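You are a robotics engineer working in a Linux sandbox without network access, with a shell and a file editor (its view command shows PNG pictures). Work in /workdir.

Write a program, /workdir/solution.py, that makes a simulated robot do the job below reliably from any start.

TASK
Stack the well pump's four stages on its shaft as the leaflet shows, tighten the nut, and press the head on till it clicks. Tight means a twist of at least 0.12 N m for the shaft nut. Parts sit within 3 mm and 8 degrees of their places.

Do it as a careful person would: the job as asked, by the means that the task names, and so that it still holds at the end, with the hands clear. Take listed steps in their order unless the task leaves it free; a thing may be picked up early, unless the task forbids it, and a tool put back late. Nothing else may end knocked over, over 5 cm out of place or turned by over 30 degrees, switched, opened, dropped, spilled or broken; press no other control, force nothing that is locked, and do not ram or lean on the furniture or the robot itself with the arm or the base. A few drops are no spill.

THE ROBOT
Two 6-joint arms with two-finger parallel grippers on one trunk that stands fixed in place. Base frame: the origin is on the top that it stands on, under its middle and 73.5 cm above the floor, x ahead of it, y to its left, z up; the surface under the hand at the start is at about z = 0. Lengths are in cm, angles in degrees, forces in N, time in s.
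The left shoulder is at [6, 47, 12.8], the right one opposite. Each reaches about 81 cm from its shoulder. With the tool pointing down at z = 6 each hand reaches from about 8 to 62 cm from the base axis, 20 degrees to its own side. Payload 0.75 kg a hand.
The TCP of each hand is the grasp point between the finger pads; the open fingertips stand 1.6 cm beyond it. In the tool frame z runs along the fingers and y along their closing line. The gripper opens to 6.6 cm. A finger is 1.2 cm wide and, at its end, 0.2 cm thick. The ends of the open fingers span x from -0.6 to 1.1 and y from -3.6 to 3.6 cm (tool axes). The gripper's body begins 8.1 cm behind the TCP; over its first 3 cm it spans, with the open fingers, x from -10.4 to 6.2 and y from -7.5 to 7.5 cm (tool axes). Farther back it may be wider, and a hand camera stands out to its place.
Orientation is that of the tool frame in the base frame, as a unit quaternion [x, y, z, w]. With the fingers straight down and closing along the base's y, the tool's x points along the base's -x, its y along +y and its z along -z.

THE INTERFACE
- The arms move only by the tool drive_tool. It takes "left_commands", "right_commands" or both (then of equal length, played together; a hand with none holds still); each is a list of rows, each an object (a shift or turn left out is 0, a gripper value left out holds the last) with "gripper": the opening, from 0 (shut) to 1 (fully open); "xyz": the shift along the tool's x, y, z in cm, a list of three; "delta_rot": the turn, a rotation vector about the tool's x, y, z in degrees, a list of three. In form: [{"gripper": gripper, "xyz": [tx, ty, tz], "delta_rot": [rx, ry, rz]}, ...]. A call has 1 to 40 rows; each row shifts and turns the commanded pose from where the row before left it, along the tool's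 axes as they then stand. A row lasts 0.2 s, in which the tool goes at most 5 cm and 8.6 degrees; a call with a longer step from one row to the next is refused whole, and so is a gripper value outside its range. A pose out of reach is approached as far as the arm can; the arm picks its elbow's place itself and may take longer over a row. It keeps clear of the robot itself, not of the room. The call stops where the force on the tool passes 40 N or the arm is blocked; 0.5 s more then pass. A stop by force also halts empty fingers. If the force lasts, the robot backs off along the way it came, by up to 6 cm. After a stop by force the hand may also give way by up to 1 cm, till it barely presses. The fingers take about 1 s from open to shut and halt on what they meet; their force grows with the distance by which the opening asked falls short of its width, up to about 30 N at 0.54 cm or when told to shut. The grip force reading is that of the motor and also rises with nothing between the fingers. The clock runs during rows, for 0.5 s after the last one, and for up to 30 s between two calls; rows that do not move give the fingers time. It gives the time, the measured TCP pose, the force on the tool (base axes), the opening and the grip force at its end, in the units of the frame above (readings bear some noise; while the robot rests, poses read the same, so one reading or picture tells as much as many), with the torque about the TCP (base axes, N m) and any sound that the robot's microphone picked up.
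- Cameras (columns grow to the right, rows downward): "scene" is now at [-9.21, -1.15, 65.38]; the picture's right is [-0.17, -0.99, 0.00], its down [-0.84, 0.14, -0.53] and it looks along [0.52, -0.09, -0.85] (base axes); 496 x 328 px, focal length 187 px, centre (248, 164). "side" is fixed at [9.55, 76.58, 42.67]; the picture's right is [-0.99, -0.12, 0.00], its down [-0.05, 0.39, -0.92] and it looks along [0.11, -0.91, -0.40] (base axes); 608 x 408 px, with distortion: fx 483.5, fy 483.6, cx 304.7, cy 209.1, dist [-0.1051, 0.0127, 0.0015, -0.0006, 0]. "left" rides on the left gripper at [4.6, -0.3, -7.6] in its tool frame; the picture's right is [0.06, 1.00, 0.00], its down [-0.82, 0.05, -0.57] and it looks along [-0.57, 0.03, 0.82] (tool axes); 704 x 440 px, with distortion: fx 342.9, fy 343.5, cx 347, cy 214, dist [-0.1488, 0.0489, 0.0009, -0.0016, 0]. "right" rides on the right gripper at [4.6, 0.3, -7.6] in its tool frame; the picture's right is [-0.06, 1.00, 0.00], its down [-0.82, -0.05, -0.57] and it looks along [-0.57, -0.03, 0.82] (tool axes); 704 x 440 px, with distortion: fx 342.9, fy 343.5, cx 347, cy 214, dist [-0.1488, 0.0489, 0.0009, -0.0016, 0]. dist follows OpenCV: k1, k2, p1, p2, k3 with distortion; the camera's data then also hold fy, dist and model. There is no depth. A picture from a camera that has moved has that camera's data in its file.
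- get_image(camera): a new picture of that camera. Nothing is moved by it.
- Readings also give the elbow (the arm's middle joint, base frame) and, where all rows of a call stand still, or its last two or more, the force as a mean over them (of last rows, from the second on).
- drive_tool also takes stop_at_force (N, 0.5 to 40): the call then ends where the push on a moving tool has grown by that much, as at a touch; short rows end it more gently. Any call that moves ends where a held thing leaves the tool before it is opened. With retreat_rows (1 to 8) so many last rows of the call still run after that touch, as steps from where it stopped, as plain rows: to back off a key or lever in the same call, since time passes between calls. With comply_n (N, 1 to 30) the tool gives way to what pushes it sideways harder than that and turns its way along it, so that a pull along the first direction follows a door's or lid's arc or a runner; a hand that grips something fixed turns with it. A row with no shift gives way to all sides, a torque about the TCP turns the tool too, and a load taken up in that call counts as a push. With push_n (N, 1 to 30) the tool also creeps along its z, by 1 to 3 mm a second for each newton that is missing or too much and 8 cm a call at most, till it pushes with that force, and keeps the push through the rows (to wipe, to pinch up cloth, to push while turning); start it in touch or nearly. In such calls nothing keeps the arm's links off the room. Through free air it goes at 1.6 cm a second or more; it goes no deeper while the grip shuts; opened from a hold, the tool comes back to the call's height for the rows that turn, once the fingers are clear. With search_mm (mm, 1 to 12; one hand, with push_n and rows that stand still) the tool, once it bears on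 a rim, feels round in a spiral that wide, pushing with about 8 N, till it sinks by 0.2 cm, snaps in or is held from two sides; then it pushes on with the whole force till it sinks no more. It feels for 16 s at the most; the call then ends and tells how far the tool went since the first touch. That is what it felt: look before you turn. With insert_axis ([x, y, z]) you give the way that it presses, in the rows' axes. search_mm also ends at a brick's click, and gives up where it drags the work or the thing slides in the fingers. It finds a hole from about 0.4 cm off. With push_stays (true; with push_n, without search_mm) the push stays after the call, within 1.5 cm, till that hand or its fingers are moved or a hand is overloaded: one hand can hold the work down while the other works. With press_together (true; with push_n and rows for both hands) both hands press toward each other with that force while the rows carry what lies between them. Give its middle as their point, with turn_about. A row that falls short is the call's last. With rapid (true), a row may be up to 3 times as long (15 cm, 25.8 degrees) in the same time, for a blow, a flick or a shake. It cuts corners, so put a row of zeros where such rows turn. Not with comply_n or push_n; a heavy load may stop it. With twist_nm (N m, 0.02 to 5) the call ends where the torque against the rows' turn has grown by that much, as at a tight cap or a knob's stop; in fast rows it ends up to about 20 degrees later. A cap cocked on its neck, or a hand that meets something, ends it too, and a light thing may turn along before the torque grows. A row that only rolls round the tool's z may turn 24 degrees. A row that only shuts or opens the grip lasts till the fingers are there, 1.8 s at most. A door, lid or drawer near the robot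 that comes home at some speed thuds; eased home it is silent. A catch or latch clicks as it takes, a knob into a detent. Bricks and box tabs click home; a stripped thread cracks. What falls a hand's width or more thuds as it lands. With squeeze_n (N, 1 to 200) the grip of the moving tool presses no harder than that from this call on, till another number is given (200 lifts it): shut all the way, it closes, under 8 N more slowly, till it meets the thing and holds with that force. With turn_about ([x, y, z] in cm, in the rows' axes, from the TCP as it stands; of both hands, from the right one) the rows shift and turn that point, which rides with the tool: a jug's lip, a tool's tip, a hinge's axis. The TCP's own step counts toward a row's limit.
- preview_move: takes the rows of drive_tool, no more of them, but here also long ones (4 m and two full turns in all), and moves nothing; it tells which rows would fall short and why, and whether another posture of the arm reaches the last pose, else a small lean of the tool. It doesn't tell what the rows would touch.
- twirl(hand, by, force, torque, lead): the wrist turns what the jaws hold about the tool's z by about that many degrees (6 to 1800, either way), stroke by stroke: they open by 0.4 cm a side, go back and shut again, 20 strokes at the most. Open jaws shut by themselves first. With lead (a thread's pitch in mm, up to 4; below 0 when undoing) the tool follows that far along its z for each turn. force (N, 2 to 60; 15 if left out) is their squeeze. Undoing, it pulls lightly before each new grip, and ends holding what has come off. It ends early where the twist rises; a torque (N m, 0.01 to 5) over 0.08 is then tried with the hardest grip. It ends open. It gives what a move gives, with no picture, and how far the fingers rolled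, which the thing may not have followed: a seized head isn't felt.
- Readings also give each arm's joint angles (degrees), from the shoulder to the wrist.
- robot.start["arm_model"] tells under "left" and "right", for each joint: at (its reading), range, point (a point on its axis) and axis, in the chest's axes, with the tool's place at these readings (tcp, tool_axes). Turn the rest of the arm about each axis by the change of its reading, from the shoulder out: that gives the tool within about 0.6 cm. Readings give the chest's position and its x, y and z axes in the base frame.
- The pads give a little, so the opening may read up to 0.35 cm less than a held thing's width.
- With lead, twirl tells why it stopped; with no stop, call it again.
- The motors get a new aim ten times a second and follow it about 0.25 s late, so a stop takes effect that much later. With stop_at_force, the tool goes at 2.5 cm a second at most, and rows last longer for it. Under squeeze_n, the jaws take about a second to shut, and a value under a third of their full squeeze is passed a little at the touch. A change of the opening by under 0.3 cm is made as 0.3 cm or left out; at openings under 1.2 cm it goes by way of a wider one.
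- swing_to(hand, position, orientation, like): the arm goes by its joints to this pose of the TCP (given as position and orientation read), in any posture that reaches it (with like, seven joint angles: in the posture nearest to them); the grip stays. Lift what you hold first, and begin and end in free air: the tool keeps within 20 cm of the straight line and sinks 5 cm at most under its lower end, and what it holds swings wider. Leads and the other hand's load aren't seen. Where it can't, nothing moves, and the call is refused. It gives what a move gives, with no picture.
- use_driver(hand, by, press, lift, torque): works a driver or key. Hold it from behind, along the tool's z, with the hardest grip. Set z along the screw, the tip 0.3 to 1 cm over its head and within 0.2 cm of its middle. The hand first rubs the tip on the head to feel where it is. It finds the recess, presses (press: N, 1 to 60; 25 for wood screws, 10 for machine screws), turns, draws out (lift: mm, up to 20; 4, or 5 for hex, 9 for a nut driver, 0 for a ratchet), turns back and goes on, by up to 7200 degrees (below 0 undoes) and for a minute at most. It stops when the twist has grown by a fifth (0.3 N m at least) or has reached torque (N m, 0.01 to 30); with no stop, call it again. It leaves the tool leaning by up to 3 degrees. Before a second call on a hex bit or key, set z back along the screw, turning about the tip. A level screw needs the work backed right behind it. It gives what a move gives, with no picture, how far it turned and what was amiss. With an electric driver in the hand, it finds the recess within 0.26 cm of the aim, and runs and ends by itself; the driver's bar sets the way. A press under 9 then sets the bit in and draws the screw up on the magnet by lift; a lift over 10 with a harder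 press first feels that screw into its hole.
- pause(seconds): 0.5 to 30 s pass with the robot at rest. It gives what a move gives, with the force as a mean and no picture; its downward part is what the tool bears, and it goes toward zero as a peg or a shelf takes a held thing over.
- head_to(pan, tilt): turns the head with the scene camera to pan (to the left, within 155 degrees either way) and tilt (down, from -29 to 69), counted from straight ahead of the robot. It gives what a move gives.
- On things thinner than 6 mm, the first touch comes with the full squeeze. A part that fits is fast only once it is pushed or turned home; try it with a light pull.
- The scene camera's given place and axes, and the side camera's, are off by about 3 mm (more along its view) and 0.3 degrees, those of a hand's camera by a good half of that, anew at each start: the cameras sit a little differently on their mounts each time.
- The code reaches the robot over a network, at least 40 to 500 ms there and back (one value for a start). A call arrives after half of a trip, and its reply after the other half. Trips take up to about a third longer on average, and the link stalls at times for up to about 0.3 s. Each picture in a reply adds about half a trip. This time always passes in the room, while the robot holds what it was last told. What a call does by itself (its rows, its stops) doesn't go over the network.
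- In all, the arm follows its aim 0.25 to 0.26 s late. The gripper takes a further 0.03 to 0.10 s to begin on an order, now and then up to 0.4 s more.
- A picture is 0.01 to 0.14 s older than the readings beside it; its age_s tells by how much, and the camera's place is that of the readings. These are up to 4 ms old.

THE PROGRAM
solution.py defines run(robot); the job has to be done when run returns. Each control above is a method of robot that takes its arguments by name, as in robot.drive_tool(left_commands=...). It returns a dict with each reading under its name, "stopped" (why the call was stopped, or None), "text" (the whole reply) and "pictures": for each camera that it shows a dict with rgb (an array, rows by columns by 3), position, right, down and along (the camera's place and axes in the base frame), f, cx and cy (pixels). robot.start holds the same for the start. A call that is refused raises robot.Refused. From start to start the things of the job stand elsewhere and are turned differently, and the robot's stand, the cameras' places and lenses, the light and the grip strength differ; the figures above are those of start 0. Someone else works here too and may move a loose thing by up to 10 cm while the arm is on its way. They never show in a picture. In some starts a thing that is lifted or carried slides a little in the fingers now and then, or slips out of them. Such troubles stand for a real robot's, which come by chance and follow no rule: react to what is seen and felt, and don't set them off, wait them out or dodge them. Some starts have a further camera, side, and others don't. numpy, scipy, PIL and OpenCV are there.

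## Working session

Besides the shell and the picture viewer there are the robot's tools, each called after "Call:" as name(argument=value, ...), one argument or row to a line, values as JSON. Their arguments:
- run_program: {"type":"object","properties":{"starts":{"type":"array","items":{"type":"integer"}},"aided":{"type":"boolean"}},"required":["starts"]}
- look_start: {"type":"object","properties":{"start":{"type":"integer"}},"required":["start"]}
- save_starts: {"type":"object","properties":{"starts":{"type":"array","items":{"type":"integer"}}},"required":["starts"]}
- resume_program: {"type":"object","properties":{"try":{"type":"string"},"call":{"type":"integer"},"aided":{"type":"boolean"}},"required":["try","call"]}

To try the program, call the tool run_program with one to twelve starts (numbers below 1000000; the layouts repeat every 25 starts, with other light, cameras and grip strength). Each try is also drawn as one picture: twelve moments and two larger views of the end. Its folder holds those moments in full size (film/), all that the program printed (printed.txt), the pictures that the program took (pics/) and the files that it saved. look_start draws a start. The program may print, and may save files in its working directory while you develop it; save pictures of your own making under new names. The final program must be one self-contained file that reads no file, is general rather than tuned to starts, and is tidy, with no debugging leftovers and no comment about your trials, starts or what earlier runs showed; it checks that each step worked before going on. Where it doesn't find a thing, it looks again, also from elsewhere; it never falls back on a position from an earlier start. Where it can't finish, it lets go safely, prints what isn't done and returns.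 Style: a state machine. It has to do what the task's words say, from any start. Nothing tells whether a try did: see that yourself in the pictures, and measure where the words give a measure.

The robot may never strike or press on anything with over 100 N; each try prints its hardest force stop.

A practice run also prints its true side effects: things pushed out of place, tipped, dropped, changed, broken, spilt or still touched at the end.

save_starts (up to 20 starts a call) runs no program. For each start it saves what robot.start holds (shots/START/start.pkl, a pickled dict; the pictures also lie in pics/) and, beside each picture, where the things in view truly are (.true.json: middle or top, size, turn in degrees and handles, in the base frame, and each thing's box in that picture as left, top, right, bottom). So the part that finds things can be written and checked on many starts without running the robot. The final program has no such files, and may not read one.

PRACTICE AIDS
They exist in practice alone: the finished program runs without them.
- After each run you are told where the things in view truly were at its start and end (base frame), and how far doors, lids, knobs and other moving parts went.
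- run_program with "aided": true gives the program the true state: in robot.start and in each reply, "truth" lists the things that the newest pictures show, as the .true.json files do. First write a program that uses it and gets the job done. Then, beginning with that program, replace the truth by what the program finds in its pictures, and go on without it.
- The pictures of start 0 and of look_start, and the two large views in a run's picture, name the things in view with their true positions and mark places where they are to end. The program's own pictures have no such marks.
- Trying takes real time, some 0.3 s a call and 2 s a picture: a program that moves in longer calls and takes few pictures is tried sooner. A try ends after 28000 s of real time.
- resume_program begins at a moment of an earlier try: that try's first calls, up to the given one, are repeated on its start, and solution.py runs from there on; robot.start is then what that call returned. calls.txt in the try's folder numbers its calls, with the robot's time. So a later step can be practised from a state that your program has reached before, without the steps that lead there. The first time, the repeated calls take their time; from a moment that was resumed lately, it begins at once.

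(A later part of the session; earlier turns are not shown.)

Call:
run_program(
  starts=[0,1,2,4,6,7,10,14],
  aided=true,
)

```text
start 0: the program ran to its end; ended at 951 s after 525 calls; force stops 0; side effects: none; picture: runs/023_start0/film.png
truly, at the start (base frame, cm): stage impeller middle [25.2, 4.0, 2.4], turned -90.0 degrees; steel spacer middle [46.8, -2.2, 1.8], turned -55.0 degrees; stage diffuser middle [15.7, -31.3, 2.0], turned 87.0 degrees; stage impeller middle [25.2, 13.2, 2.4], turned -78.0 degrees; steel spacer middle [45.4, 10.1, 1.8], turned -84.0 degrees; stage diffuser middle [20.9, -15.3, 2.6], turned -47.0 degrees; stage impeller middle [34.4, 4.0, 2.4], turned -66.0 degrees; steel spacer middle [44.7, -7.5, 1.8], turned 57.0 degrees; stage diffuser middle [34.5, -38.9, 2.6], turned -98.0 degrees; stage impeller middle [34.4, 13.2, 2.4], turned -54.0 degrees; steel spacer middle [47.7, 21.4, 1.8], turned 51.0 degrees; stage diffuser middle [46.6, -43.0, 2.6], turned 53.0 degrees; bronze bush middle [15.8, 21.6, 0.8], turned -61.0 degrees; bearing spider middle [47.1, -21.1, 2.5], turned -9.0 degrees; shaft washer middle [32.2, 21.5, 2.1], turned -90.0 degrees; shaft nut middle [24.9, -24.2, 2.0], turned -24.0 degrees
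truly, at the end (base frame, cm): stage impeller middle [35.3, -10.1, 8.7], turned -92.0 degrees; steel spacer middle [35.3, -10.1, 7.5], turned -101.0 degrees; stage diffuser middle [35.2, -10.1, 13.8], turned 56.0 degrees; stage impeller middle [35.3, -10.1, 6.3], turned -91.0 degrees; steel spacer middle [35.3, -10.1, 12.2], turned -131.0 degrees; stage diffuser middle [35.3, -10.1, 6.6], turned -34.0 degrees; stage impeller middle [35.3, -10.1, 11.0], turned -92.0 degrees; steel spacer middle [35.3, -10.1, 9.8], turned 58.0 degrees; stage diffuser middle [35.3, -10.1, 11.4], turned -66.0 degrees; stage impeller middle [35.3, -10.1, 13.4], turned -93.0 degrees; steel spacer middle [35.3, -10.1, 14.6], turned 44.0 degrees; stage diffuser middle [35.3, -10.0, 9.0], turned 94.0 degrees; bronze bush middle [35.3, -10.1, 16.0], turned -117.0 degrees; bearing spider middle [35.2, -10.1, 16.1], turned 4.0 degrees; shaft washer middle [35.3, -10.1, 16.8], turned -165.0 degrees; shaft nut middle [35.3, -10.1, 17.7], turned -58.0 degrees
04]
    roll [ 0.09 -0.12 17.84] q5 126 1.44 14.4 [0.12, -0.12, -0.01]
    roll [ 0.09 -0.14 17.76] q5 126 1.46 12.0 [0.09, -0.1, -0.01]
   !call 486 drive_tool stopped in row 12 (right hand): the torque grew by the amount asked; the commanded pose is now the measured one | t: 880.4 left_position: [29.5, 51.62, 25.33] left_orientation: [-0.079, 0.996, 0.01, 0.034] left_ft_force: [-0.2, -0.3, -0.6] left | []
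    before rest: M [-0.05, 0.03, -0.06] F [1.3, 2.1, 3.3] q5 106.3 1.44
    roll [ 0.12 -0.14 17.85] q5 106 1.44 13.9 [-0.15, 0.06, 0.0]
[487] t=881 real=2053 torque_up 15
   !call 494 drive_tool stopped in row 15 (right hand): the torque grew by the amount asked; the commanded pose is now the measured one | t: 902.7 left_position: [29.5, 51.62, 25.34] left_orientation: [-0.079, 0.996, 0.01, 0.034] left_ft_force: [-0.5, -0.1, 0.5] left_ | []
    before rest: M [-0.05, -0.05, -0.08] F [-2.1, -0.8, 0.1] q5 -100.7 1.42
    roll [-0.22  0.09 17.44] q5 -101 1.42 29.6 [-0.25, 0.15, 0.05]
[498] t=908 real=2176 check 15
   nut right mid [ 35.59 -10.12  17.68] yaw 31 lean 1.8 sc 0.81 tooltilt 14 rise -0.12
[499] t=0 real=2177 next_part 15
[499] t=0 real=2177 choose 16
[499] t=0 real=2177 inspect 16
   head right mid [ 36.56 -24.62   3.2 ] yaw -22 lean 0.1 sc 0.67 tooltilt 16
[501] t=0 real=2183 pick 16
   open 3.55 force 30.0 pad in part [0.   0.   3.16]
[506] t=922 real=2191 carry 16
[507] t=926 real=2202 line_up 16
   head right mid [ 35.59 -10.22  22.65] yaw -0 lean 0.5 sc 0.78 tooltilt 16 axis [0. 0. 0.] pad [-0.01 -0.    3.15]
[508] t=0 real=2205 lower 16
    g [ 0.1  -0.01 19.16] 3.55
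    g [ 0.08  0.07 17.61] 3.55
    g [ 0.14  0.12 17.28] 3.55
[514] t=934 real=2277 press 16
    push [-1.8 -1.3 -5. ] [-0.    0.01 17.23] lean 0.3 
    push [-1.8 -1.1 -8. ] [-0.01  0.01 17.22] lean 0.3 
    push [ -1.6  -1.1 -11. ] [-0.07 -0.12 17.03] lean 0.4 
    push [ -0.9   0.7 -14. ] [-0.07 -0.11 17.01] lean 0.4 
    push [ -0.1   2.2 -17. ] [-0.07 -0.09 16.97] lean 0.5 
   !call 520 drive_tool None | t: 942.9 left_position: [29.49, 51.62, 25.34] left_orientation: [-0.079, 0.996, 0.01, 0.034] left_ft_force: [-0.3, 0.0, -0.2] left | ['heard: snap']
    push [  0.7   3.4 -20. ] [-0.06 -0.07 16.72] lean 0.6 snap
[520] t=943 real=2395 release 16
[523] t=947 real=2413 check 16
   head right mid [ 35.55 -10.15  18.79] yaw -1 lean 0.3 sc 0.71 tooltilt 16 rise -0.01
[524] t=0 real=2415 next_part 16
[524] t=0 real=2415 finish 16
The pump is assembled.
END done 16 real 2420 []

start 1: the program ran to its end; ended at 773 s after 374 calls; force stops 0; side effects: none; picture: runs/023_start1/film.png
truly, at the start (base frame, cm): stage impeller middle [25.2, 4.0, 2.4], turned -90.0 degrees; steel spacer middle [47.9, 8.3, 1.8], turned 34.0 degrees; stage diffuser middle [19.8, -6.2, 2.6], turned -144.0 degrees; stage impeller middle [25.2, 13.2, 2.4], turned -78.0 degrees; steel spacer middle [47.0, -4.8, 1.8], turned -32.0 degrees; stage diffuser middle [21.2, -18.0, 2.6], turned -123.0 degrees; stage impeller middle [34.4, 4.0, 2.4], turned -66.0 degrees; steel spacer middle [52.6, -1.3, 0.6], turned 108.0 degrees; stage diffuser middle [40.9, -43.2, 2.6], turned -86.0 degrees; stage impeller middle [34.4, 13.2, 2.4], turned -54.0 degrees; steel spacer middle [52.8, 17.1, 0.6], turned 108.0 degrees; stage diffuser middle [31.2, -48.1, 2.6], turned -94.0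 degrees; bronze bush middle [15.0, 25.1, 0.8], turned 120.0 degrees; bearing spider middle [46.1, -11.8, 2.5], turned -120.0 degrees; shaft washer middle [32.2, 21.5, 2.1], turned -90.0 degrees; shaft nut middle [29.0, -20.9, 2.0], turned -43.0 degrees
truly, at the end (base frame, cm): stage impeller middle [25.2, 4.0, 2.4], turned -90.0 degrees; steel spacer middle [35.2, -10.0, 9.9], turned 30.0 degrees; stage diffuser middle [35.2, -10.0, 6.6], turned -153.0 degrees; stage impeller middle [35.2, -10.0, 8.7], turned -90.0 degrees; steel spacer middle [35.2, -10.0, 7.5], turned -60.0 degrees; stage diffuser middle [21.2, -18.0, 2.6], turned -123.0 degrees; stage impeller middle [35.2, -10.0, 11.1], turned -89.0 degrees; steel spacer middle [52.6, -1.3, 0.6], turned 108.0 degrees; stage diffuser middle [40.9, -43.2, 2.6], turned -86.0 degrees; stage impeller middle [35.2, -10.0, 6.3], turned -90.0 degrees; steel spacer middle [52.8, 17.1, 0.6], turned 108.0 degrees; stage diffuser middle [35.2, -10.0, 9.0], turned -17.0 degrees; bronze bush middle [15.0, 25.1, 0.8], turned 120.0 degrees; bearing spider middle [46.1, -11.8, 2.5], turned -120.0 degrees; shaft washer middle [32.2, 21.5, 2.1], turned -90.0 degrees; shaft nut middle [29.0, -20.9, 2.0], turned -43.0 degrees
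1,-1.4,0.1)0.69 nut(28.5,-20.6,2.0)0.92 hea(42.5,-32.1,3.0)0.74 looks 59
[357] t=0 real=1186 choose 7
[357] t=0 real=1186 inspect 7
Step 8, spacer: it is not where it was
   spacer left mid [42.16 68.9   0.8 ] yaw -140 lean 89.6 sc 0.07 tooltilt 55
[359] t=0 real=1194 survey 7
    imp(24.9,4.4,2.4)0.88 spaL(46.0,69.0,0.8)0.61 spaL(-11.3,-71.4,0.8)0.61 spaL(-12.8,-71.1,0.8)0.58 dif(20.8,-17.6,2.5)0.75 dif(40.4,-42.7,2.4)0.73 bus(14.8,25.4,0.8)0.90 spi(45.8,-11.5,2.5)0.75 was(31.9,21.8,2.1)0.90 was(53.1,-1.4,0.1)0.69 nut(28.5,-20.6,2.0)0.92 hea(42.5,-32.1,3.0)0.74 looks 59
[359] t=0 real=1194 choose 7
[359] t=0 real=1195 inspect 7
Step 8, spacer: it is not where it was
   spacer left mid [45.93 68.94  0.78] yaw -111 lean 89.8 sc 0.09 tooltilt 55
[361] t=0 real=1207 survey 7
    imp(24.9,4.4,2.4)0.88 spaL(-11.3,-71.4,0.8)0.61 spaL(-12.8,-71.1,0.8)0.58 dif(20.8,-17.6,2.5)0.75 dif(40.4,-42.7,2.4)0.73 bus(14.8,25.4,0.8)0.90 spi(45.8,-11.5,2.5)0.75 was(31.9,21.8,2.1)0.90 was(53.1,-1.4,0.1)0.69 nut(28.5,-20.6,2.0)0.92 hea(42.5,-32.1,3.0)0.74 looks 59
[361] t=0 real=1207 choose 7
[362] t=741 real=1216 inspect 7
Step 8, spacer: this arm cannot take it
   spacer right mid [-12.8  -71.14   0.8 ] yaw -138 lean 89.9 sc 0.58 tooltilt -45
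[364] t=0 real=1230 choose 7
[364] t=0 real=1230 inspect 7
Step 8, spacer: it is not where it was
   spacer right mid [-17.75 -70.42   0.72] yaw 137 lean 89.7 sc 0.09 tooltilt 55
[368] t=0 real=1245 survey 7
    imp(24.9,4.4,2.4)0.88 spaL(-11.7,-69.6,0.8)0.69 spaL(-11.5,-76.6,0.8)0.65 spaL(-12.8,-71.1,0.8)0.58 dif(20.8,-17.6,2.5)0.75 dif(40.4,-42.7,2.4)0.73 bus(14.8,25.4,0.8)0.90 busL(-11.6,-75.2,0.9)0.64 spi(45.8,-11.5,2.5)0.75 was(31.9,21.8,2.1)0.90 was(53.1,-1.4,0.1)0.69 nut(28.5,-20.6,2.0)0.92 hea(42.5,-32.1,3.0)0.74 looks 59
[368] t=0 real=1245 choose 7
[368] t=0 real=1245 inspect 7
Step 8, spacer: it is not where it was
   spacer right mid [-11.29 -76.43   0.79] yaw 166 lean 89.6 sc 0.12 tooltilt 55
[370] t=0 real=1251 give_up 7
Not done: spacer, diffuser, impeller, spacer, diffuser, bush, spider, washer, nut, head.
END done 7 real 1265 ['7spa/inspect: it is not where it was', '7spa/inspect: it is not where it was', '7spa/inspect: it is not where it was', '7spa/inspect: it is not where it was', '7spa/inspect: it is not where it was', '7spa/inspect: it is not where it was', '7spa/inspect: it is not where it was', '7spa/inspect: this arm cannot take it', '7spa/inspect: it is not where it was', '7spa/inspect: it is not where it was']

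start 2: the program ran to its end; ended at 984 s after 516 calls; force stops 0; side effects: none; picture: runs/023_start2/film.png
truly, at the start (base frame, cm): stage impeller middle [25.2, 4.0, 2.4], turned -90.0 degrees; steel spacer middle [44.1, -7.8, 1.8], turned -15.0 degrees; stage diffuser middle [15.6, -30.4, 1.4], turned -164.0 degrees; stage impeller middle [25.2, 13.2, 2.4], turned -78.0 degrees; steel spacer middle [49.5, -6.5, 1.8], turned 88.0 degrees; stage diffuser middle [24.0, -14.8, 2.6], turned 126.0 degrees; stage impeller middle [34.4, 4.0, 2.4], turned -66.0 degrees; steel spacer middle [53.5, -3.3, 0.8], turned -93.0 degrees; stage diffuser middle [34.1, -29.0, 2.6], turned -127.0 degrees; stage impeller middle [34.4, 13.2, 2.4], turned -54.0 degrees; steel spacer middle [41.4, 18.9, 1.8], turned -109.0 degrees; stage diffuser middle [37.9, -43.1, 2.6], turned -57.0 degrees; bronze bush middle [20.3, 26.4, 2.0], turned 48.0 degrees; bearing spider middle [48.6, -17.4, 2.5], turned 49.0 degrees; shaft washer middle [32.2, 21.5, 2.1], turned -90.0 degrees; shaft nut middle [25.3, -27.2, 2.0], turned -115.0 degrees
truly, at the end (base frame, cm): stage impeller middle [35.3, -10.0, 8.7], turned -89.0 degrees; steel spacer middle [35.3, -10.0, 9.8], turned -12.0 degrees; stage diffuser middle [15.6, -30.4, 1.4], turned -164.0 degrees; stage impeller middle [35.3, -10.0, 6.3], turned -88.0 degrees; steel spacer middle [35.2, -10.0, 7.5], turned 75.0 degrees; stage diffuser middle [35.2, -10.0, 6.6], turned 140.0 degrees; stage impeller middle [35.3, -10.0, 11.0], turned -90.0 degrees; steel spacer middle [53.5, -3.3, 0.8], turned -93.0 degrees; stage diffuser middle [35.3, -10.0, 9.0], turned -112.0 degrees; stage impeller middle [35.3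, -10.0, 13.4], turned -90.0 degrees; steel spacer middle [35.3, -10.0, 12.2], turned -160.0 degrees; stage diffuser middle [35.3, -10.0, 11.4], turned -9.0 degrees; bronze bush middle [20.3, 26.4, 2.0], turned 48.0 degrees; bearing spider middle [48.6, -17.4, 2.5], turned 49.0 degrees; shaft washer middle [32.2, 21.5, 2.1], turned -90.0 degrees; shaft nut middle [25.3, -27.2, 2.0], turned -115.0 degrees
 spi(49.3,-16.8,2.4)0.68 was(32.9,22.1,2.1)0.90 nut(26.2,-26.7,2.0)0.74 hea(50.9,-37.4,3.1)0.67 looks 30
[361] t=0 real=1212 choose 10
Step 11, spacer: it cannot be reached
[361] t=0 real=1212 survey 10
    spaL(54.4,-2.7,0.8)0.50 dif(16.7,-30.1,1.3)0.52 bus(21.0,26.9,2.0)0.77 spi(49.3,-16.8,2.4)0.68 was(32.9,22.1,2.1)0.90 nut(26.2,-26.7,2.0)0.74 hea(50.9,-37.4,3.1)0.67 looks 31
[364] t=0 real=1224 choose 10
Step 11, spacer: it cannot be reached
[364] t=0 real=1224 survey 10
    spa(54.5,-2.6,0.6)0.48 dif(16.7,-30.1,1.3)0.52 bus(21.0,26.9,2.0)0.77 spi(49.3,-16.8,2.4)0.68 was(32.9,22.1,2.1)0.90 nut(26.2,-26.7,2.0)0.74 hea(50.9,-37.4,3.1)0.67 looks 32
[366] t=0 real=1231 choose 10
[367] t=688 real=1237 inspect 10
Step 11, spacer: this arm cannot take it
   spacer right mid [54.08 -2.56  0.79] yaw 89 lean 89.9 sc 0.47 tooltilt 28
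[369] t=0 real=1246 choose 10
Step 11, spacer: it cannot be reached
[369] t=0 real=1246 survey 10
    spaL(54.3,-2.7,0.8)0.47 dif(16.7,-30.1,1.3)0.52 bus(21.0,26.9,2.0)0.77 spi(49.3,-16.8,2.4)0.68 was(32.9,22.1,2.1)0.90 nut(26.2,-26.7,2.0)0.74 hea(50.9,-37.4,3.1)0.67 looks 33
[372] t=0 real=1259 choose 10
Step 11, spacer: it cannot be reached
[372] t=0 real=1259 survey 10
    spaL(54.3,-2.7,0.8)0.56 dif(16.7,-30.1,1.3)0.52 bus(21.0,26.9,2.0)0.77 spi(49.3,-16.8,2.4)0.68 was(32.9,22.1,2.1)0.90 nut(26.2,-26.7,2.0)0.74 hea(50.9,-37.4,3.1)0.67 looks 37
[380] t=0 real=1284 choose 10
Step 11, spacer: it cannot be reached
[380] t=0 real=1284 survey 10
Step 11, spacer: it was not found
    dif(16.5,-29.9,1.3)0.57 bus(21.0,26.9,2.0)0.81 spi(49.3,-16.8,2.4)0.68 was(32.9,22.1,2.1)0.91 was(54.4,-3.1,0.1)0.51 nut(26.2,-26.6,2.0)0.83 hea(50.9,-37.4,3.1)0.67 looks 75
[459] t=0 real=1514 survey 10
    spaL(52.2,-19.6,2.0)0.50 dif(16.5,-29.9,1.3)0.57 bus(21.0,26.9,2.0)0.81 spi(49.3,-16.8,2.4)0.68 was(32.9,22.1,2.1)0.91 was(54.4,-3.1,0.1)0.51 nut(26.2,-26.6,2.0)0.83 hea(50.9,-37.4,3.1)0.67 looks 102
[515] t=0 real=1671 choose 10
Step 11, spacer: it cannot be reached
[515] t=0 real=1671 give_up 10
Not done: spacer, diffuser, bush, spider, washer, nut, head.
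END done 10 real 1677 ['10spa/choose: it cannot be reached', '10spa/choose: it cannot be reached', '10spa/choose: it cannot be reached', '10spa/choose: it cannot be reached', '10spa/inspect: this arm cannot take it', '10spa/choose: it cannot be reached', '10spa/choose: it cannot be reached', '10spa/choose: it cannot be reached', '10spa/survey: it was not found', '10spa/choose: it cannot be reached']

start 4: the program ran to its end; ended at 1101 s after 543 calls; force stops 0; side effects: none; picture: runs/023_start4/film.png
truly, at the start (base frame, cm): stage impeller middle [25.2, 14.0, 2.4], turned -90.0 degrees; steel spacer middle [50.1, 21.8, 1.8], turned 165.0 degrees; stage diffuser middle [19.3, 5.5, 2.6], turned -32.0 degrees; stage impeller middle [25.2, 23.2, 2.4], turned -78.0 degrees; steel spacer middle [46.7, -0.1, 1.8], turned 31.0 degrees; stage diffuser middle [29.4, -27.5, 2.6], turned -41.0 degrees; stage impeller middle [34.4, 14.0, 2.4], turned -66.0 degrees; steel spacer middle [43.9, 3.8, 1.8], turned -135.0 degrees; stage diffuser middle [36.5, -17.7, 2.6], turned 112.0 degrees; stage impeller middle [34.4, 23.2, 2.4], turned -54.0 degrees; steel spacer middle [39.3, 38.7, 1.8], turned -20.0 degrees; stage diffuser middle [43.3, -32.4, 2.6], turned 161.0 degrees; bronze bush middle [21.1, 38.9, 2.0], turned 127.0 degrees; bearing spider middle [45.6, -6.5, 2.5], turned -172.0 degrees; shaft washer middle [32.2, 31.5, 2.1], turned -90.0 degrees; shaft nut middle [26.7, -14.0, 2.0], turned 70.0 degrees
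truly, at the end (base frame, cm): stage impeller middle [35.3, -0.2, 6.3], turned -92.0 degrees; steel spacer middle [35.3, -0.2, 9.8], turned 130.0 degrees; stage diffuser middle [35.3, -0.1, 6.6], turned -66.0 degrees; stage impeller middle [35.3, -0.2, 11.0], turned -92.0 degrees; steel spacer middle [35.3, -0.2, 7.5], turned 29.0 degrees; stage diffuser middle [35.2, -0.1, 13.8], turned -45.0 degrees; stage impeller middle [35.3, -0.2, 8.7], turned -92.0 degrees; steel spacer middle [35.3, -0.2, 12.2], turned -106.0 degrees; stage diffuser middle [35.3, -0.1, 9.0], turned 128.0 degrees; stage impeller middle [35.3, -0.1, 13.4], turned -94.0 degrees; steel spacer middle [35.3, -0.1, 14.6], turned -100.0 degrees; stage diffuser middle [35.3, -0.1, 11.4], turned -160.0 degrees; bronze bush middle [35.2, -0.1, 16.0], turned -11.0 degrees; bearing spider middle [35.2, -0.1, 16.1], turned 170.0 degrees; shaft washer middle [35.3, -0.1, 16.8], turned -129.0 degrees; shaft nut middle [35.3, -0.2, 17.7], turned 79.0 degrees
locked; the commanded pose is now the measured one
[502] t=1024 real=2567 recover 16
[504] t=1027 real=2590 carry 16
[505] t=1029 real=2598 line_up 16
   head right mid [35.48 -0.16 22.4 ] yaw 60 lean 1.9 sc 0.77 tooltilt 21 axis [0. 0. 0.] pad [0.02 0.01 2.96]
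[506] t=0 real=2602 lower 16
    g [ 0.1  -0.01 19.12] 3.56
    g [ 0.02  0.02 17.49] 3.56
[511] t=1036 real=2644 press 16
    push [-0.5 -0.5 -5. ] [ 0.1  -0.18 17.33] lean 0.8 
    push [-2.   1.5 -8. ] [ 0.06 -0.17 17.28] lean 1.0 
    push [ -3.6   3.8 -11. ] [ 0.01 -0.15 17.26] lean 2.5 
   !call 515 drive_tool stopped in row 10 (right hand): the arm was blocked; the commanded pose is now the measured one | t: 1047.8 left_position: [29.19, 51.59, 25.09] left_orientation: [-0.068, 0.998, 0.006, -0.003] left_ft_force: [-0.2, 0.1, -0.1] l | []
    before rest: M [0.08, -0.03, 0.01] F [-0.2, -1.3, -0.4] q5 -5.2 3.59
    push [ -5.7   6.5 -14. ] [-0.05 -0.09 17.21] lean 3.4 
Step 17, head: the right arm was stopped: stopped in row 10 (right hand): the arm was blocked; the commanded pose is now the measured one
[516] t=1049 real=2748 recover 16
[518] t=1052 real=2787 carry 16
[519] t=1054 real=2798 line_up 16
   head right mid [35.6  -0.08 22.53] yaw 60 lean 0.6 sc 0.76 tooltilt 21 axis [0. 0. 0.] pad [0.03 0.02 2.9 ]
[520] t=0 real=2802 lower 16
    g [ 0.05  0.03 19.2 ] 3.56
    g [ 0.05 -0.02 17.52] 3.56
[530] t=1068 real=2914 press 16
    push [-0.6  0.4 -5. ] [-0.23  0.07 17.4 ] lean 0.4 
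    push [ 2.6 -0.4 -8. ] [ 0.1  -0.3  17.17] lean 1.5 
    push [  1.9   3.1 -11. ] [ 0.11 -0.28 17.13] lean 1.0 
    push [  0.6   6.7 -14. ] [ 0.13 -0.09 16.95] lean 0.8 
    push [ -1.9   7.  -17. ] [ 0.05 -0.08 16.93] lean 2.0 
    push [ -4.1   7.  -20. ] [-0.15 -0.1  16.87] lean 2.8 
    push [ -3.9   7.  -23. ] [-0.13 -0.11 16.82] lean 2.8 
   !call 538 drive_tool None | t: 1091.5 left_position: [29.19, 51.59, 25.09] left_orientation: [-0.068, 0.998, 0.006, -0.003] left_ft_force: [-0.7, 0.3, -0.5] l | ['heard: snap']
    push [  2.1   7.  -22. ] [-0.08 -0.11 16.7 ] lean 0.7 snap
[538] t=1092 real=3216 release 16
[541] t=1096 real=3245 check 16
   head right mid [35.5  -0.42 18.81] yaw 1 lean 0.5 sc 0.68 tooltilt 21 rise 0.01
[542] t=0 real=3248 next_part 16
[542] t=0 real=3248 finish 16
The pump is assembled.
END done 16 real 3255 ['16hea/press: the right arm was stopped: stopped in row 8 (right hand): the arm was ', '16hea/press: the right arm was stopped: stopped in row 10 (right hand): the arm was']

start 6: the program ran to its end; ended at 990 s after 513 calls; force stops 0; side effects: none; picture: runs/023_start6/film.png
truly, at the start (base frame, cm): stage impeller middle [25.2, 19.0, 2.4], turned -90.0 degrees; steel spacer middle [51.0, -1.0, 1.8], turned -87.0 degrees; stage diffuser middle [14.8, -4.9, 1.4], turned 124.0 degrees; stage impeller middle [25.2, 28.2, 2.4], turned -78.0 degrees; steel spacer middle [48.1, 12.3, 1.8], turned -126.0 degrees; stage diffuser middle [25.5, -32.9, 2.6], turned 53.0 degrees; stage impeller middle [34.4, 19.0, 2.4], turned -66.0 degrees; steel spacer middle [47.4, 22.7, 1.8], turned -65.0 degrees; stage diffuser middle [35.7, -32.5, 2.6], turned 117.0 degrees; stage impeller middle [34.4, 28.2,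 2.4], turned -54.0 degrees; steel spacer middle [39.8, 43.1, 1.8], turned -153.0 degrees; stage diffuser middle [34.5, -10.1, 2.6], turned 15.0 degrees; bronze bush middle [19.5, 43.7, 2.0], turned 163.0 degrees; bearing spider middle [45.5, -4.0, 2.5], turned -93.0 degrees; shaft washer middle [32.2, 36.5, 2.1], turned -90.0 degrees; shaft nut middle [19.8, 3.5, 2.0], turned -175.0 degrees
truly, at the end (base frame, cm): stage impeller middle [35.1, 5.0, 6.3], turned -92.0 degrees; steel spacer middle [35.1, 5.0, 14.6], turned -99.0 degrees; stage diffuser middle [35.2, 5.0, 9.0], turned 168.0 degrees; stage impeller middle [35.1, 5.0, 11.0], turned -97.0 degrees; steel spacer middle [35.1, 5.0, 12.2], turned 117.0 degrees; stage diffuser middle [35.2, 5.0, 11.3], turned 97.0 degrees; stage impeller middle [35.1, 5.0, 8.7], turned -93.0 degrees; steel spacer middle [35.1, 5.0, 7.5], turned -127.0 degrees; stage diffuser middle [35.2, 5.0, 13.7], turned -145.0 degrees; stage impeller middle [35.1, 5.0, 13.4], turned -100.0 degrees; steel spacer middle [35.1, 5.0, 9.8], turned 145.0 degrees; stage diffuser middle [35.1, 5.0, 6.6], turned 2.0 degrees; bronze bush middle [35.1, 5.0, 16.0], turned -43.0 degrees; bearing spider middle [35.1, 4.9, 16.0], turned -84.0 degrees; shaft washer middle [35.1, 5.0, 16.8], turned -151.0 degrees; shaft nut middle [35.1, 5.0, 17.7], turned 176.0 degrees
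05, 0.04, 0.03]
    roll [-0.08 -0.04 17.77] q5 123 1.44 15.1 [-0.1, -0.17, 0.06]
    roll [-0.05 -0.02 17.47] q5 123 1.44 15.3 [-0.06, -0.01, 0.09]
   !call 476 drive_tool stopped in row 4 (left hand): the torque grew by the amount asked; the commanded pose is now the measured one | t: 915.5 left_position: [34.92, 4.68, 19.25] left_orientation: [-0.439, 0.899, -0.008, -0.013] left_ft_force: [0.3, -2.3, 2.3] lef | []
    before rest: M [-0.06, -0.06, -0.08] F [0.3, -2.3, 2.3] q5 -107.2 1.44
    roll [-0.04 -0.05 17.58] q5 -108 1.43 16.4 [0.15, 0.09, 0.02]
[477] t=916 real=2068 torque_up 15
   !call 485 drive_tool stopped in row 14 (left hand): the torque grew by the amount asked; the commanded pose is now the measured one | t: 932.9 left_position: [35.05, 4.9, 19.07] left_orientation: [-0.201, 0.979, -0.015, -0.008] left_ft_force: [-1.6, 0.8, 1.1] left | []
    before rest: M [-0.09, -0.1, -0.01] F [-1.6, 0.8, 1.1] q5 -78.2 1.43
    roll [ 0.1   0.16 17.4 ] q5 -79 1.43 33.3 [0.12, 0.05, 0.07]
[489] t=938 real=2183 check 15
   nut left mid [35.97  5.42 17.54] yaw 10 lean 2.1 sc 0.43 tooltilt 16 rise -0.26
[490] t=0 real=2184 next_part 15
[490] t=0 real=2184 choose 16
[491] t=943 real=2188 inspect 16
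   head right mid [ 42.73 -21.87   3.21] yaw 8 lean 0.5 sc 0.69 tooltilt 32
[493] t=0 real=2193 pick 16
   open 3.55 force 32.4 pad in part [0.15 0.   3.01]
[497] t=955 real=2202 carry 16
[498] t=960 real=2213 line_up 16
   head right mid [35.79  5.24 22.71] yaw 62 lean 0.6 sc 0.74 tooltilt 32 axis [0. 0. 0.] pad [ 0.07 -0.01  3.  ]
[499] t=0 real=2216 lower 16
    g [-0.07  0.06 18.68] 3.55
    g [-0.13  0.09 17.48] 3.55
[502] t=965 real=2248 press 16
    push [ 1.6 -1.5 -5. ] [-0.23 -0.11 17.37] lean 0.8 
    push [ 4.8 -0.4 -8. ] [-0.1  -0.15 17.3 ] lean 1.6 
    push [  6.8   0.7 -11. ] [-0.02 -0.13 17.28] lean 1.9 
    push [  7.    1.5 -14. ] [-0.03 -0.15 17.21] lean 2.0 
    push [  7.    2.4 -17. ] [-0.04 -0.15 16.96] lean 2.1 
   !call 508 drive_tool None | t: 980.1 left_position: [28.72, 50.74, 25.28] left_orientation: [-0.076, 0.997, -0.014, 0.013] left_ft_force: [0.7, -0.1, 0.8] lef | ['heard: snap']
    push [  7.   3. -20.] [-0.07 -0.19 16.68] lean 2.3 snap
[508] t=980 real=2443 release 16
[511] t=985 real=2470 check 16
   head right mid [35.9   5.35 18.75] yaw -2 lean 0.3 sc 0.69 tooltilt 32 rise -0.05
[512] t=0 real=2472 next_part 16
[512] t=0 real=2472 finish 16
The pump is assembled.
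END done 16 real 2477 ['10spa/choose: it cannot be reached']

start 7: the program ran to its end; ended at 1080 s after 534 calls; force stops 0; side effects: none; picture: runs/023_start7/film.png
truly, at the start (base frame, cm): stage impeller middle [25.2, 4.0, 2.4], turned -90.0 degrees; steel spacer middle [41.6, 11.4, 1.8], turned -58.0 degrees; stage diffuser middle [23.3, -16.4, 2.6], turned 62.0 degrees; stage impeller middle [25.2, 13.2, 2.4], turned -78.0 degrees; steel spacer middle [47.3, -9.1, 1.8], turned -40.0 degrees; stage diffuser middle [29.2, -49.7, 2.6], turned -66.0 degrees; stage impeller middle [34.4, 4.0, 2.4], turned -66.0 degrees; steel spacer middle [51.5, 4.2, 1.8], turned 28.0 degrees; stage diffuser middle [42.4, -46.8, 2.6], turned -10.0 degrees; stage impeller middle [34.4, 13.2, 2.4], turned -54.0 degrees; steel spacer middle [36.2, 30.1, 1.8], turned -83.0 degrees; stage diffuser middle [34.8, -24.1, 2.6], turned -109.0 degrees; bronze bush middle [16.0, 24.5, 0.8], turned 116.0 degrees; bearing spider middle [47.8, -16.8, 2.5], turned 9.0 degrees; shaft washer middle [32.2, 21.5, 2.1], turned -90.0 degrees; shaft nut middle [17.1, -26.7, 0.8], turned 73.0 degrees
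truly, at the end (base frame, cm): stage impeller middle [35.2, -10.0, 8.7], turned -92.0 degrees; steel spacer middle [35.2, -10.0, 9.9], turned -74.0 degrees; stage diffuser middle [35.2, -10.0, 6.6], turned 81.0 degrees; stage impeller middle [35.2, -10.0, 6.3], turned -91.0 degrees; steel spacer middle [35.2, -10.0, 7.5], turned -87.0 degrees; stage diffuser middle [35.2, -10.0, 11.3], turned -3.0 degrees; stage impeller middle [35.3, -10.0, 11.1], turned -92.0 degrees; steel spacer middle [35.3, -10.0, 14.6], turned -33.0 degrees; stage diffuser middle [35.2, -10.0, 13.7], turned 46.0 degrees; stage impeller middle [35.2, -10.0, 13.5], turned -90.0 degrees; steel spacer middle [35.3, -10.1, 12.3], turned 160.0 degrees; stage diffuser middle [35.2, -10.0, 9.0], turned -111.0 degrees; bronze bush middle [35.2, -10.0, 16.0], turned -137.0 degrees; bearing spider middle [35.2, -10.0, 16.0], turned 24.0 degrees; shaft washer middle [35.2, -10.1, 16.9], turned -131.0 degrees; shaft nut middle [35.2, -10.0, 17.8], turned -134.0 degrees
0.01, -0.06, 0.03]
    roll [ 0.07 -0.09 17.59] q5 110 1.45 9.3 [0.07, 0.01, 0.04]
   !call 497 drive_tool stopped in row 6 (right hand): the torque grew by the amount asked; the commanded pose is now the measured one | t: 1010.0 left_position: [29.67, 51.11, 25.19] left_orientation: [-0.114, 0.993, 0.009, -0.007] left_ft_force: [-0.1, -0.5, 0.1] l | []
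    before rest: M [-0.1, -0.01, -0.05] F [0.2, -2.0, 0.0] q5 -76.6 1.48
    roll [ 0.33 -0.39 17.43] q5 -77 1.45 14.1 [0.08, 0.07, 0.07]
[498] t=1011 real=2476 torque_up 15
   !call 505 drive_tool stopped in row 4 (right hand): the torque grew by the amount asked; the commanded pose is now the measured one | t: 1024.7 left_position: [29.67, 51.11, 25.2] left_orientation: [-0.114, 0.993, 0.009, -0.007] left_ft_force: [0.1, 0.5, 0.2] left | []
    before rest: M [0.12, -0.13, 0.06] F [-1.2, -2.6, -0.2] q5 -135.9 1.52
    roll [-0.32 -0.1  17.39] q5 -136 1.5 33.3 [-0.12, 0.08, 0.07]
[509] t=1030 real=2523 check 15
   nut right mid [35.12 -9.82 17.84] yaw 16 lean 1.7 sc 0.70 tooltilt 54 rise 0.04
[510] t=0 real=2524 next_part 15
[510] t=0 real=2524 choose 16
[510] t=0 real=2524 inspect 16
   head right mid [ 48.1  -36.87   3.2 ] yaw 5 lean 0.1 sc 0.73 tooltilt 16
[512] t=0 real=2530 pick 16
   open 3.55 force 33.0 pad in part [-0.03 -0.    3.13]
[516] t=1047 real=2537 carry 16
[517] t=1051 real=2545 line_up 16
   head right mid [35.15 -9.77 22.4 ] yaw 61 lean 0.7 sc 0.77 tooltilt 16 axis [0. 0. 0.] pad [-0.04  0.    3.14]
[518] t=0 real=2548 lower 16
    g [ 0.09 -0.01 19.01] 3.55
    g [-0.06 -0.03 17.7 ] 3.55
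    g [ 0.07 -0.03 17.29] 3.55
[522] t=1059 real=2587 press 16
    push [-0.9  0.6 -5. ] [-0.04 -0.06 17.24] lean 0.5 
    push [-0.3  1.9 -8. ] [-0.05 -0.06 17.22] lean 0.5 
    push [  0.3   3.2 -11. ] [-0.07 -0.06 17.18] lean 0.5 
    push [  1.2   4.4 -14. ] [-0.07 -0.06 17.07] lean 0.5 
    push [  2.    5.7 -17. ] [-0.05 -0.03 16.99] lean 0.7 
    push [  2.5   6.6 -20. ] [-0.03  0.01 16.96] lean 0.8 
   !call 529 drive_tool None | t: 1070.7 left_position: [29.67, 51.11, 25.2] left_orientation: [-0.114, 0.993, 0.009, -0.007] left_ft_force: [-0.2, -0.2, -0.6] l | ['heard: snap']
    push [  2.6   7.  -23. ] [-0.02  0.04 16.7 ] lean 0.8 snap
[529] t=1071 real=2706 release 16
[532] t=1075 real=2731 check 16
   head right mid [35.1  -9.79 18.77] yaw -1 lean 0.3 sc 0.73 tooltilt 16 rise -0.03
[533] t=0 real=2732 next_part 16
[533] t=0 real=2732 finish 16
The pump is assembled.
END done 16 real 2737 []

start 10: the program ran to its end; ended at 2369 s after 1184 calls; force stops 0; side effects: none; picture: runs/023_start10/film.png
truly, at the start (base frame, cm): stage impeller middle [25.2, 14.0, 2.4], turned -90.0 degrees; steel spacer middle [45.1, 2.6, 1.8], turned -35.0 degrees; stage diffuser middle [16.1, -6.7, 2.0], turned 164.0 degrees; stage impeller middle [25.2, 23.2, 2.4], turned -78.0 degrees; steel spacer middle [45.9, 7.8, 1.8], turned 11.0 degrees; stage diffuser middle [16.9, 4.4, 2.1], turned 109.0 degrees; stage impeller middle [34.4, 14.0, 2.4], turned -66.0 degrees; steel spacer middle [50.9, 21.4, 1.8], turned 127.0 degrees; stage diffuser middle [34.4, -14.0, 2.6], turned -90.0 degrees; stage impeller middle [34.4, 23.2, 2.4], turned -54.0 degrees; steel spacer middle [47.0, 27.0, 1.8], turned -94.0 degrees; stage diffuser middle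 [39.0, -29.4, 2.6], turned 169.0 degrees; bronze bush middle [24.7, 34.7, 2.0], turned 83.0 degrees; bearing spider middle [42.7, -12.6, 2.5], turned 6.0 degrees; shaft washer middle [32.2, 31.5, 2.1], turned -90.0 degrees; shaft nut middle [21.9, -18.5, 2.0], turned 171.0 degrees
truly, at the end (base frame, cm): stage impeller middle [36.0, -0.8, 6.3], turned -97.0 degrees; steel spacer middle [36.1, -0.8, 14.6], turned -14.0 degrees; stage diffuser middle [36.1, -0.8, 9.0], turned -145.0 degrees; stage impeller middle [36.0, -0.8, 13.4], turned -106.0 degrees; steel spacer middle [36.1, -0.8, 7.5], turned 6.0 degrees; stage diffuser middle [36.0, -0.8, 6.6], turned 39.0 degrees; stage impeller middle [36.0, -0.9, 8.7], turned -97.0 degrees; steel spacer middle [36.0, -0.8, 9.8], turned 93.0 degrees; stage diffuser middle [36.0, -0.8, 11.4], turned -82.0 degrees; stage impeller middle [36.0, -0.8, 11.0], turned -101.0 degrees; steel spacer middle [36.0, -0.8, 12.2], turned -144.0 degrees; stage diffuser middle [36.0, -0.8, 13.7], turned -160.0 degrees; bronze bush middle [36.1, -0.8, 16.0], turned 44.0 degrees; bearing spider middle [36.0, -0.7, 16.1], turned 12.0 degrees; shaft washer middle [36.0, -0.8, 16.8], turned -169.0 degrees; shaft nut middle [36.0, -0.8, 17.7], turned -145.0 degrees
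5 -0.3 -8. ] [-0.09 -0.16 17.31] lean 1.0 
    push [  0.8   1.3 -11. ] [-0.09 -0.19 17.28] lean 1.1 
    push [  2.1   3.2 -14. ] [-0.08 -0.19 17.28] lean 1.2 
    push [  3.3   5.  -17. ] [-0.04 -0.17 17.26] lean 1.5 
    push [  4.3   6.4 -20. ] [ 0.08 -0.06 17.29] lean 1.3 
    push [  3.7   6.5 -23. ] [ 0.02 -0.12 17.26] lean 1.5 
    push [  9.7   6.5 -22. ] [ 1.01 -0.73 16.99] lean 3.9 
    push [  3.7  12.5 -22. ] [ 0.96 -0.49 16.85] lean 0.8 
   !call 552 drive_tool None | t: 1140.8 left_position: [29.08, 50.83, 25.28] left_orientation: [-0.102, 0.995, -0.009, 0.016] left_ft_force: [0.9, 0.2, -0.9] le | ['heard: snap']
    push [ -2.3   6.5 -22. ] [ 0.71 -0.59 16.7 ] lean 1.5 snap
[552] t=1141 real=3557 release 16
[555] t=1146 real=3604 check 16
Step 17, head: it is not on the shaft
   head right mid [35.73  0.33 23.06] yaw 60 lean 0.8 sc 0.69 tooltilt 28 rise 4.26
[560] t=0 real=3616 survey 16
Step 17, head: it was not found
    spaL(39.0,-9.2,2.0)0.57 busL(32.0,31.8,2.9)0.42 was(41.9,4.6,2.4)0.60 looks 58
[634] t=0 real=3848 survey 16
Step 17, head: it was not found
    spaL(39.7,-6.9,2.0)0.69 busL(32.0,31.8,2.9)0.42 was(41.9,4.6,2.4)0.60 looks 97
[716] t=0 real=4107 survey 16
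Step 17, head: it was not found
    spaL(39.7,-6.9,2.0)0.69 busL(32.0,31.8,2.9)0.42 was(41.9,4.6,2.4)0.60 looks 136
[798] t=0 real=4381 survey 16
Step 17, head: it was not found
    spaL(39.7,-6.9,2.0)0.69 was(41.9,4.6,2.4)0.60 looks 172
[874] t=0 real=4645 survey 16
Step 17, head: it was not found
    spaL(39.7,-6.9,2.0)0.69 was(41.9,4.6,2.4)0.60 looks 210
[954] t=0 real=4917 survey 16
Step 17, head: it was not found
    spaL(39.7,-6.9,2.0)0.69 was(41.7,6.1,1.3)0.61 looks 245
[1028] t=0 real=5153 survey 16
Step 17, head: it was not found
    spaL(40.0,-9.4,2.0)0.62 busL(24.7,24.6,2.7)0.42 was(40.1,-7.0,2.4)0.70 looks 282
[1105] t=0 real=5402 survey 16
Step 17, head: it was not found
    spaL(40.0,-9.4,2.0)0.62 busL(24.7,24.6,2.7)0.42 was(40.1,-7.0,2.4)0.70 looks 319
[1183] t=0 real=5630 give_up 16
Not done: head.
END done 16 real 5637 ['15nut/lower: it does not go down the shaft', '16hea/press: the right arm was stopped: stopped in row 5 (right hand): the arm was ', '16hea/check: it is not on the shaft', '16hea/survey: it was not found', '16hea/survey: it was not found', '16hea/survey: it was not found', '16hea/survey: it was not found', '16hea/survey: it was not found', '16hea/survey: it was not found', '16hea/survey: it was not found', '16hea/survey: it was not found']

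start 14: the program ran to its end; ended at 1821 s after 977 calls; force stops 0; side effects: none; picture: runs/023_start14/film.png
truly, at the start (base frame, cm): stage impeller middle [25.2, -1.0, 2.4], turned -90.0 degrees; steel spacer middle [48.2, -22.3, 1.8], turned 106.0 degrees; stage diffuser middle [16.5, -12.0, 2.1], turned 50.0 degrees; stage impeller middle [25.2, 8.2, 2.4], turned -78.0 degrees; steel spacer middle [40.5, 4.3, 1.8], turned 102.0 degrees; stage diffuser middle [16.4, -34.6, 2.1], turned -156.0 degrees; stage impeller middle [34.4, -1.0, 2.4], turned -66.0 degrees; steel spacer middle [53.4, 2.9, 0.8], turned 90.0 degrees; stage diffuser middle [37.5, -26.5, 2.6], turned -178.0 degrees; stage impeller middle [34.4, 8.2, 2.4], turned -54.0 degrees; steel spacer middle [35.7, 20.6, 1.8], turned -42.0 degrees; stage diffuser middle [35.9, -38.2, 2.6], turned 150.0 degrees; bronze bush middle [16.5, 13.6, 0.9], turned -81.0 degrees; bearing spider middle [49.5, -30.4, 2.5], turned 101.0 degrees; shaft washer middle [32.2, 16.5, 2.1], turned -90.0 degrees; shaft nut middle [20.0, -27.8, 2.0], turned -10.0 degrees
truly, at the end (base frame, cm): stage impeller middle [35.1, -14.7, 13.4], turned -89.0 degrees; steel spacer middle [35.1, -14.7, 9.8], turned 119.0 degrees; stage diffuser middle [35.1, -14.7, 6.6], turned -46.0 degrees; stage impeller middle [35.1, -14.7, 6.3], turned -91.0 degrees; steel spacer middle [35.1, -14.7, 7.5], turned 88.0 degrees; stage diffuser middle [35.2, -14.7, 13.7], turned 57.0 degrees; stage impeller middle [35.1, -14.7, 11.0], turned -91.0 degrees; steel spacer middle [35.1, -14.7, 14.6], turned -61.0 degrees; stage diffuser middle [35.1, -14.7, 9.0], turned -161.0 degrees; stage impeller middle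 [35.1, -14.7, 8.7], turned -91.0 degrees; steel spacer middle [35.1, -14.7, 12.2], turned -143.0 degrees; stage diffuser middle [35.2, -14.7, 11.3], turned -174.0 degrees; bronze bush middle [35.1, -14.7, 16.0], turned -140.0 degrees; bearing spider middle [35.2, -14.8, 16.0], turned 129.0 degrees; shaft washer middle [35.1, -14.7, 16.9], turned -91.0 degrees; shaft nut middle [20.0, -27.3, 2.0], turned -10.0 degrees
 t=1716 real=5909 recover 15
[926] t=1719 real=5924 carry 15
[927] t=1720 real=5926 line_up 15
   nut right mid [ 35.9  -14.74  21.32] yaw -15 lean 0.1 sc 0.61 tooltilt 13 axis [0. 0. 0.] pad [-0.09 -0.13  0.68]
[928] t=0 real=5927 lower 15
    g [-0.    0.1  19.34] 1.4
    g [ 0.07  0.   18.16] 1.4
    g [ 0.15  0.1  18.11] 1.4
    WIGGLE [ 0.2   0.15 18.12] 1.4
    g [ 0.22  0.18 18.12] 1.4
    WIGGLE [ 0.29  0.24 18.12] 1.4
    g [ 0.32  0.25 18.13] 1.4
    WIGGLE [ 0.26  0.19 18.12] 1.4
    g [ 0.3  0.2 18.1] 1.4
    WIGGLE [ 0.25  0.17 18.11] 1.4
Step 16, nut: it does not go down the shaft
[939] t=1746 real=6139 recover 15
[941] t=1749 real=6148 put_back 15
[946] t=1759 real=6158 survey 15
    busL(25.3,9.7,2.7)0.40 nut(20.6,-27.0,2.0)0.76 hea(36.9,-48.7,3.2)0.70 looks 116
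[948] t=0 real=6162 choose 15
[948] t=0 real=6162 inspect 15
   nut right mid [ 20.65 -27.     1.91] yaw 21 lean 0.1 sc 0.83 tooltilt 16
[950] t=0 real=6167 pick 15
   open 1.4 force 31.3 pad in part [0.04 0.06 0.7 ]
[954] t=1773 real=6172 carry 15
[955] t=1777 real=6176 line_up 15
   nut right mid [ 35.95 -14.98  21.47] yaw -14 lean 1.7 sc 0.64 tooltilt 14 axis [0. 0. 0.] pad [0.02 0.04 0.71]
[956] t=0 real=6177 lower 15
    g [ 0.18 -0.03 19.28] 1.4
    g [ 0.08  0.02 18.19] 1.4
    g [ 0.17  0.11 18.18] 1.4
    WIGGLE [ 0.28  0.14 18.16] 1.4
    g [ 0.34  0.18 18.16] 1.4
    WIGGLE [ 0.15  0.02 18.17] 1.4
    g [ 0.23  0.09 18.16] 1.4
    WIGGLE [ 0.27  0.05 18.16] 1.4
    g [ 0.29  0.09 18.17] 1.4
    WIGGLE [ 0.23  0.03 18.18] 1.4
Step 16, nut: it does not go down the shaft
[970] t=1804 real=6337 give_up 15
Not done: nut, head.
END done 15 real 6361 ['10spa/lower: it does not go down the shaft', '10spa/lower: it does not go down the shaft', '10spa/lower: it does not go down the shaft', '10spa/inspect: it is not where it was', '10spa/choose: it cannot be reached', '10spa/inspect: it is not where it was', '10spa/inspect: it is not where it was', '10spa/choose: it cannot be reached', '13spi/lower: it does not go down the shaft', '15nut/lower: it does not go down the shaft', '15nut/lower: it does not go down the shaft', '15nut/lower: it does not go down the shaft', '15nut/lower: it does not go down the shaft', '15nut/lower: it does not go down the shaft', '15nut/lower: it does not go down the shaft', '15nut/lower: it does not go down the shaft', '15nut/lower: it does not go down the shaft', '15nut/lower: it does not go down the shaft', '15nut/lower: it does not go down the shaft']
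```

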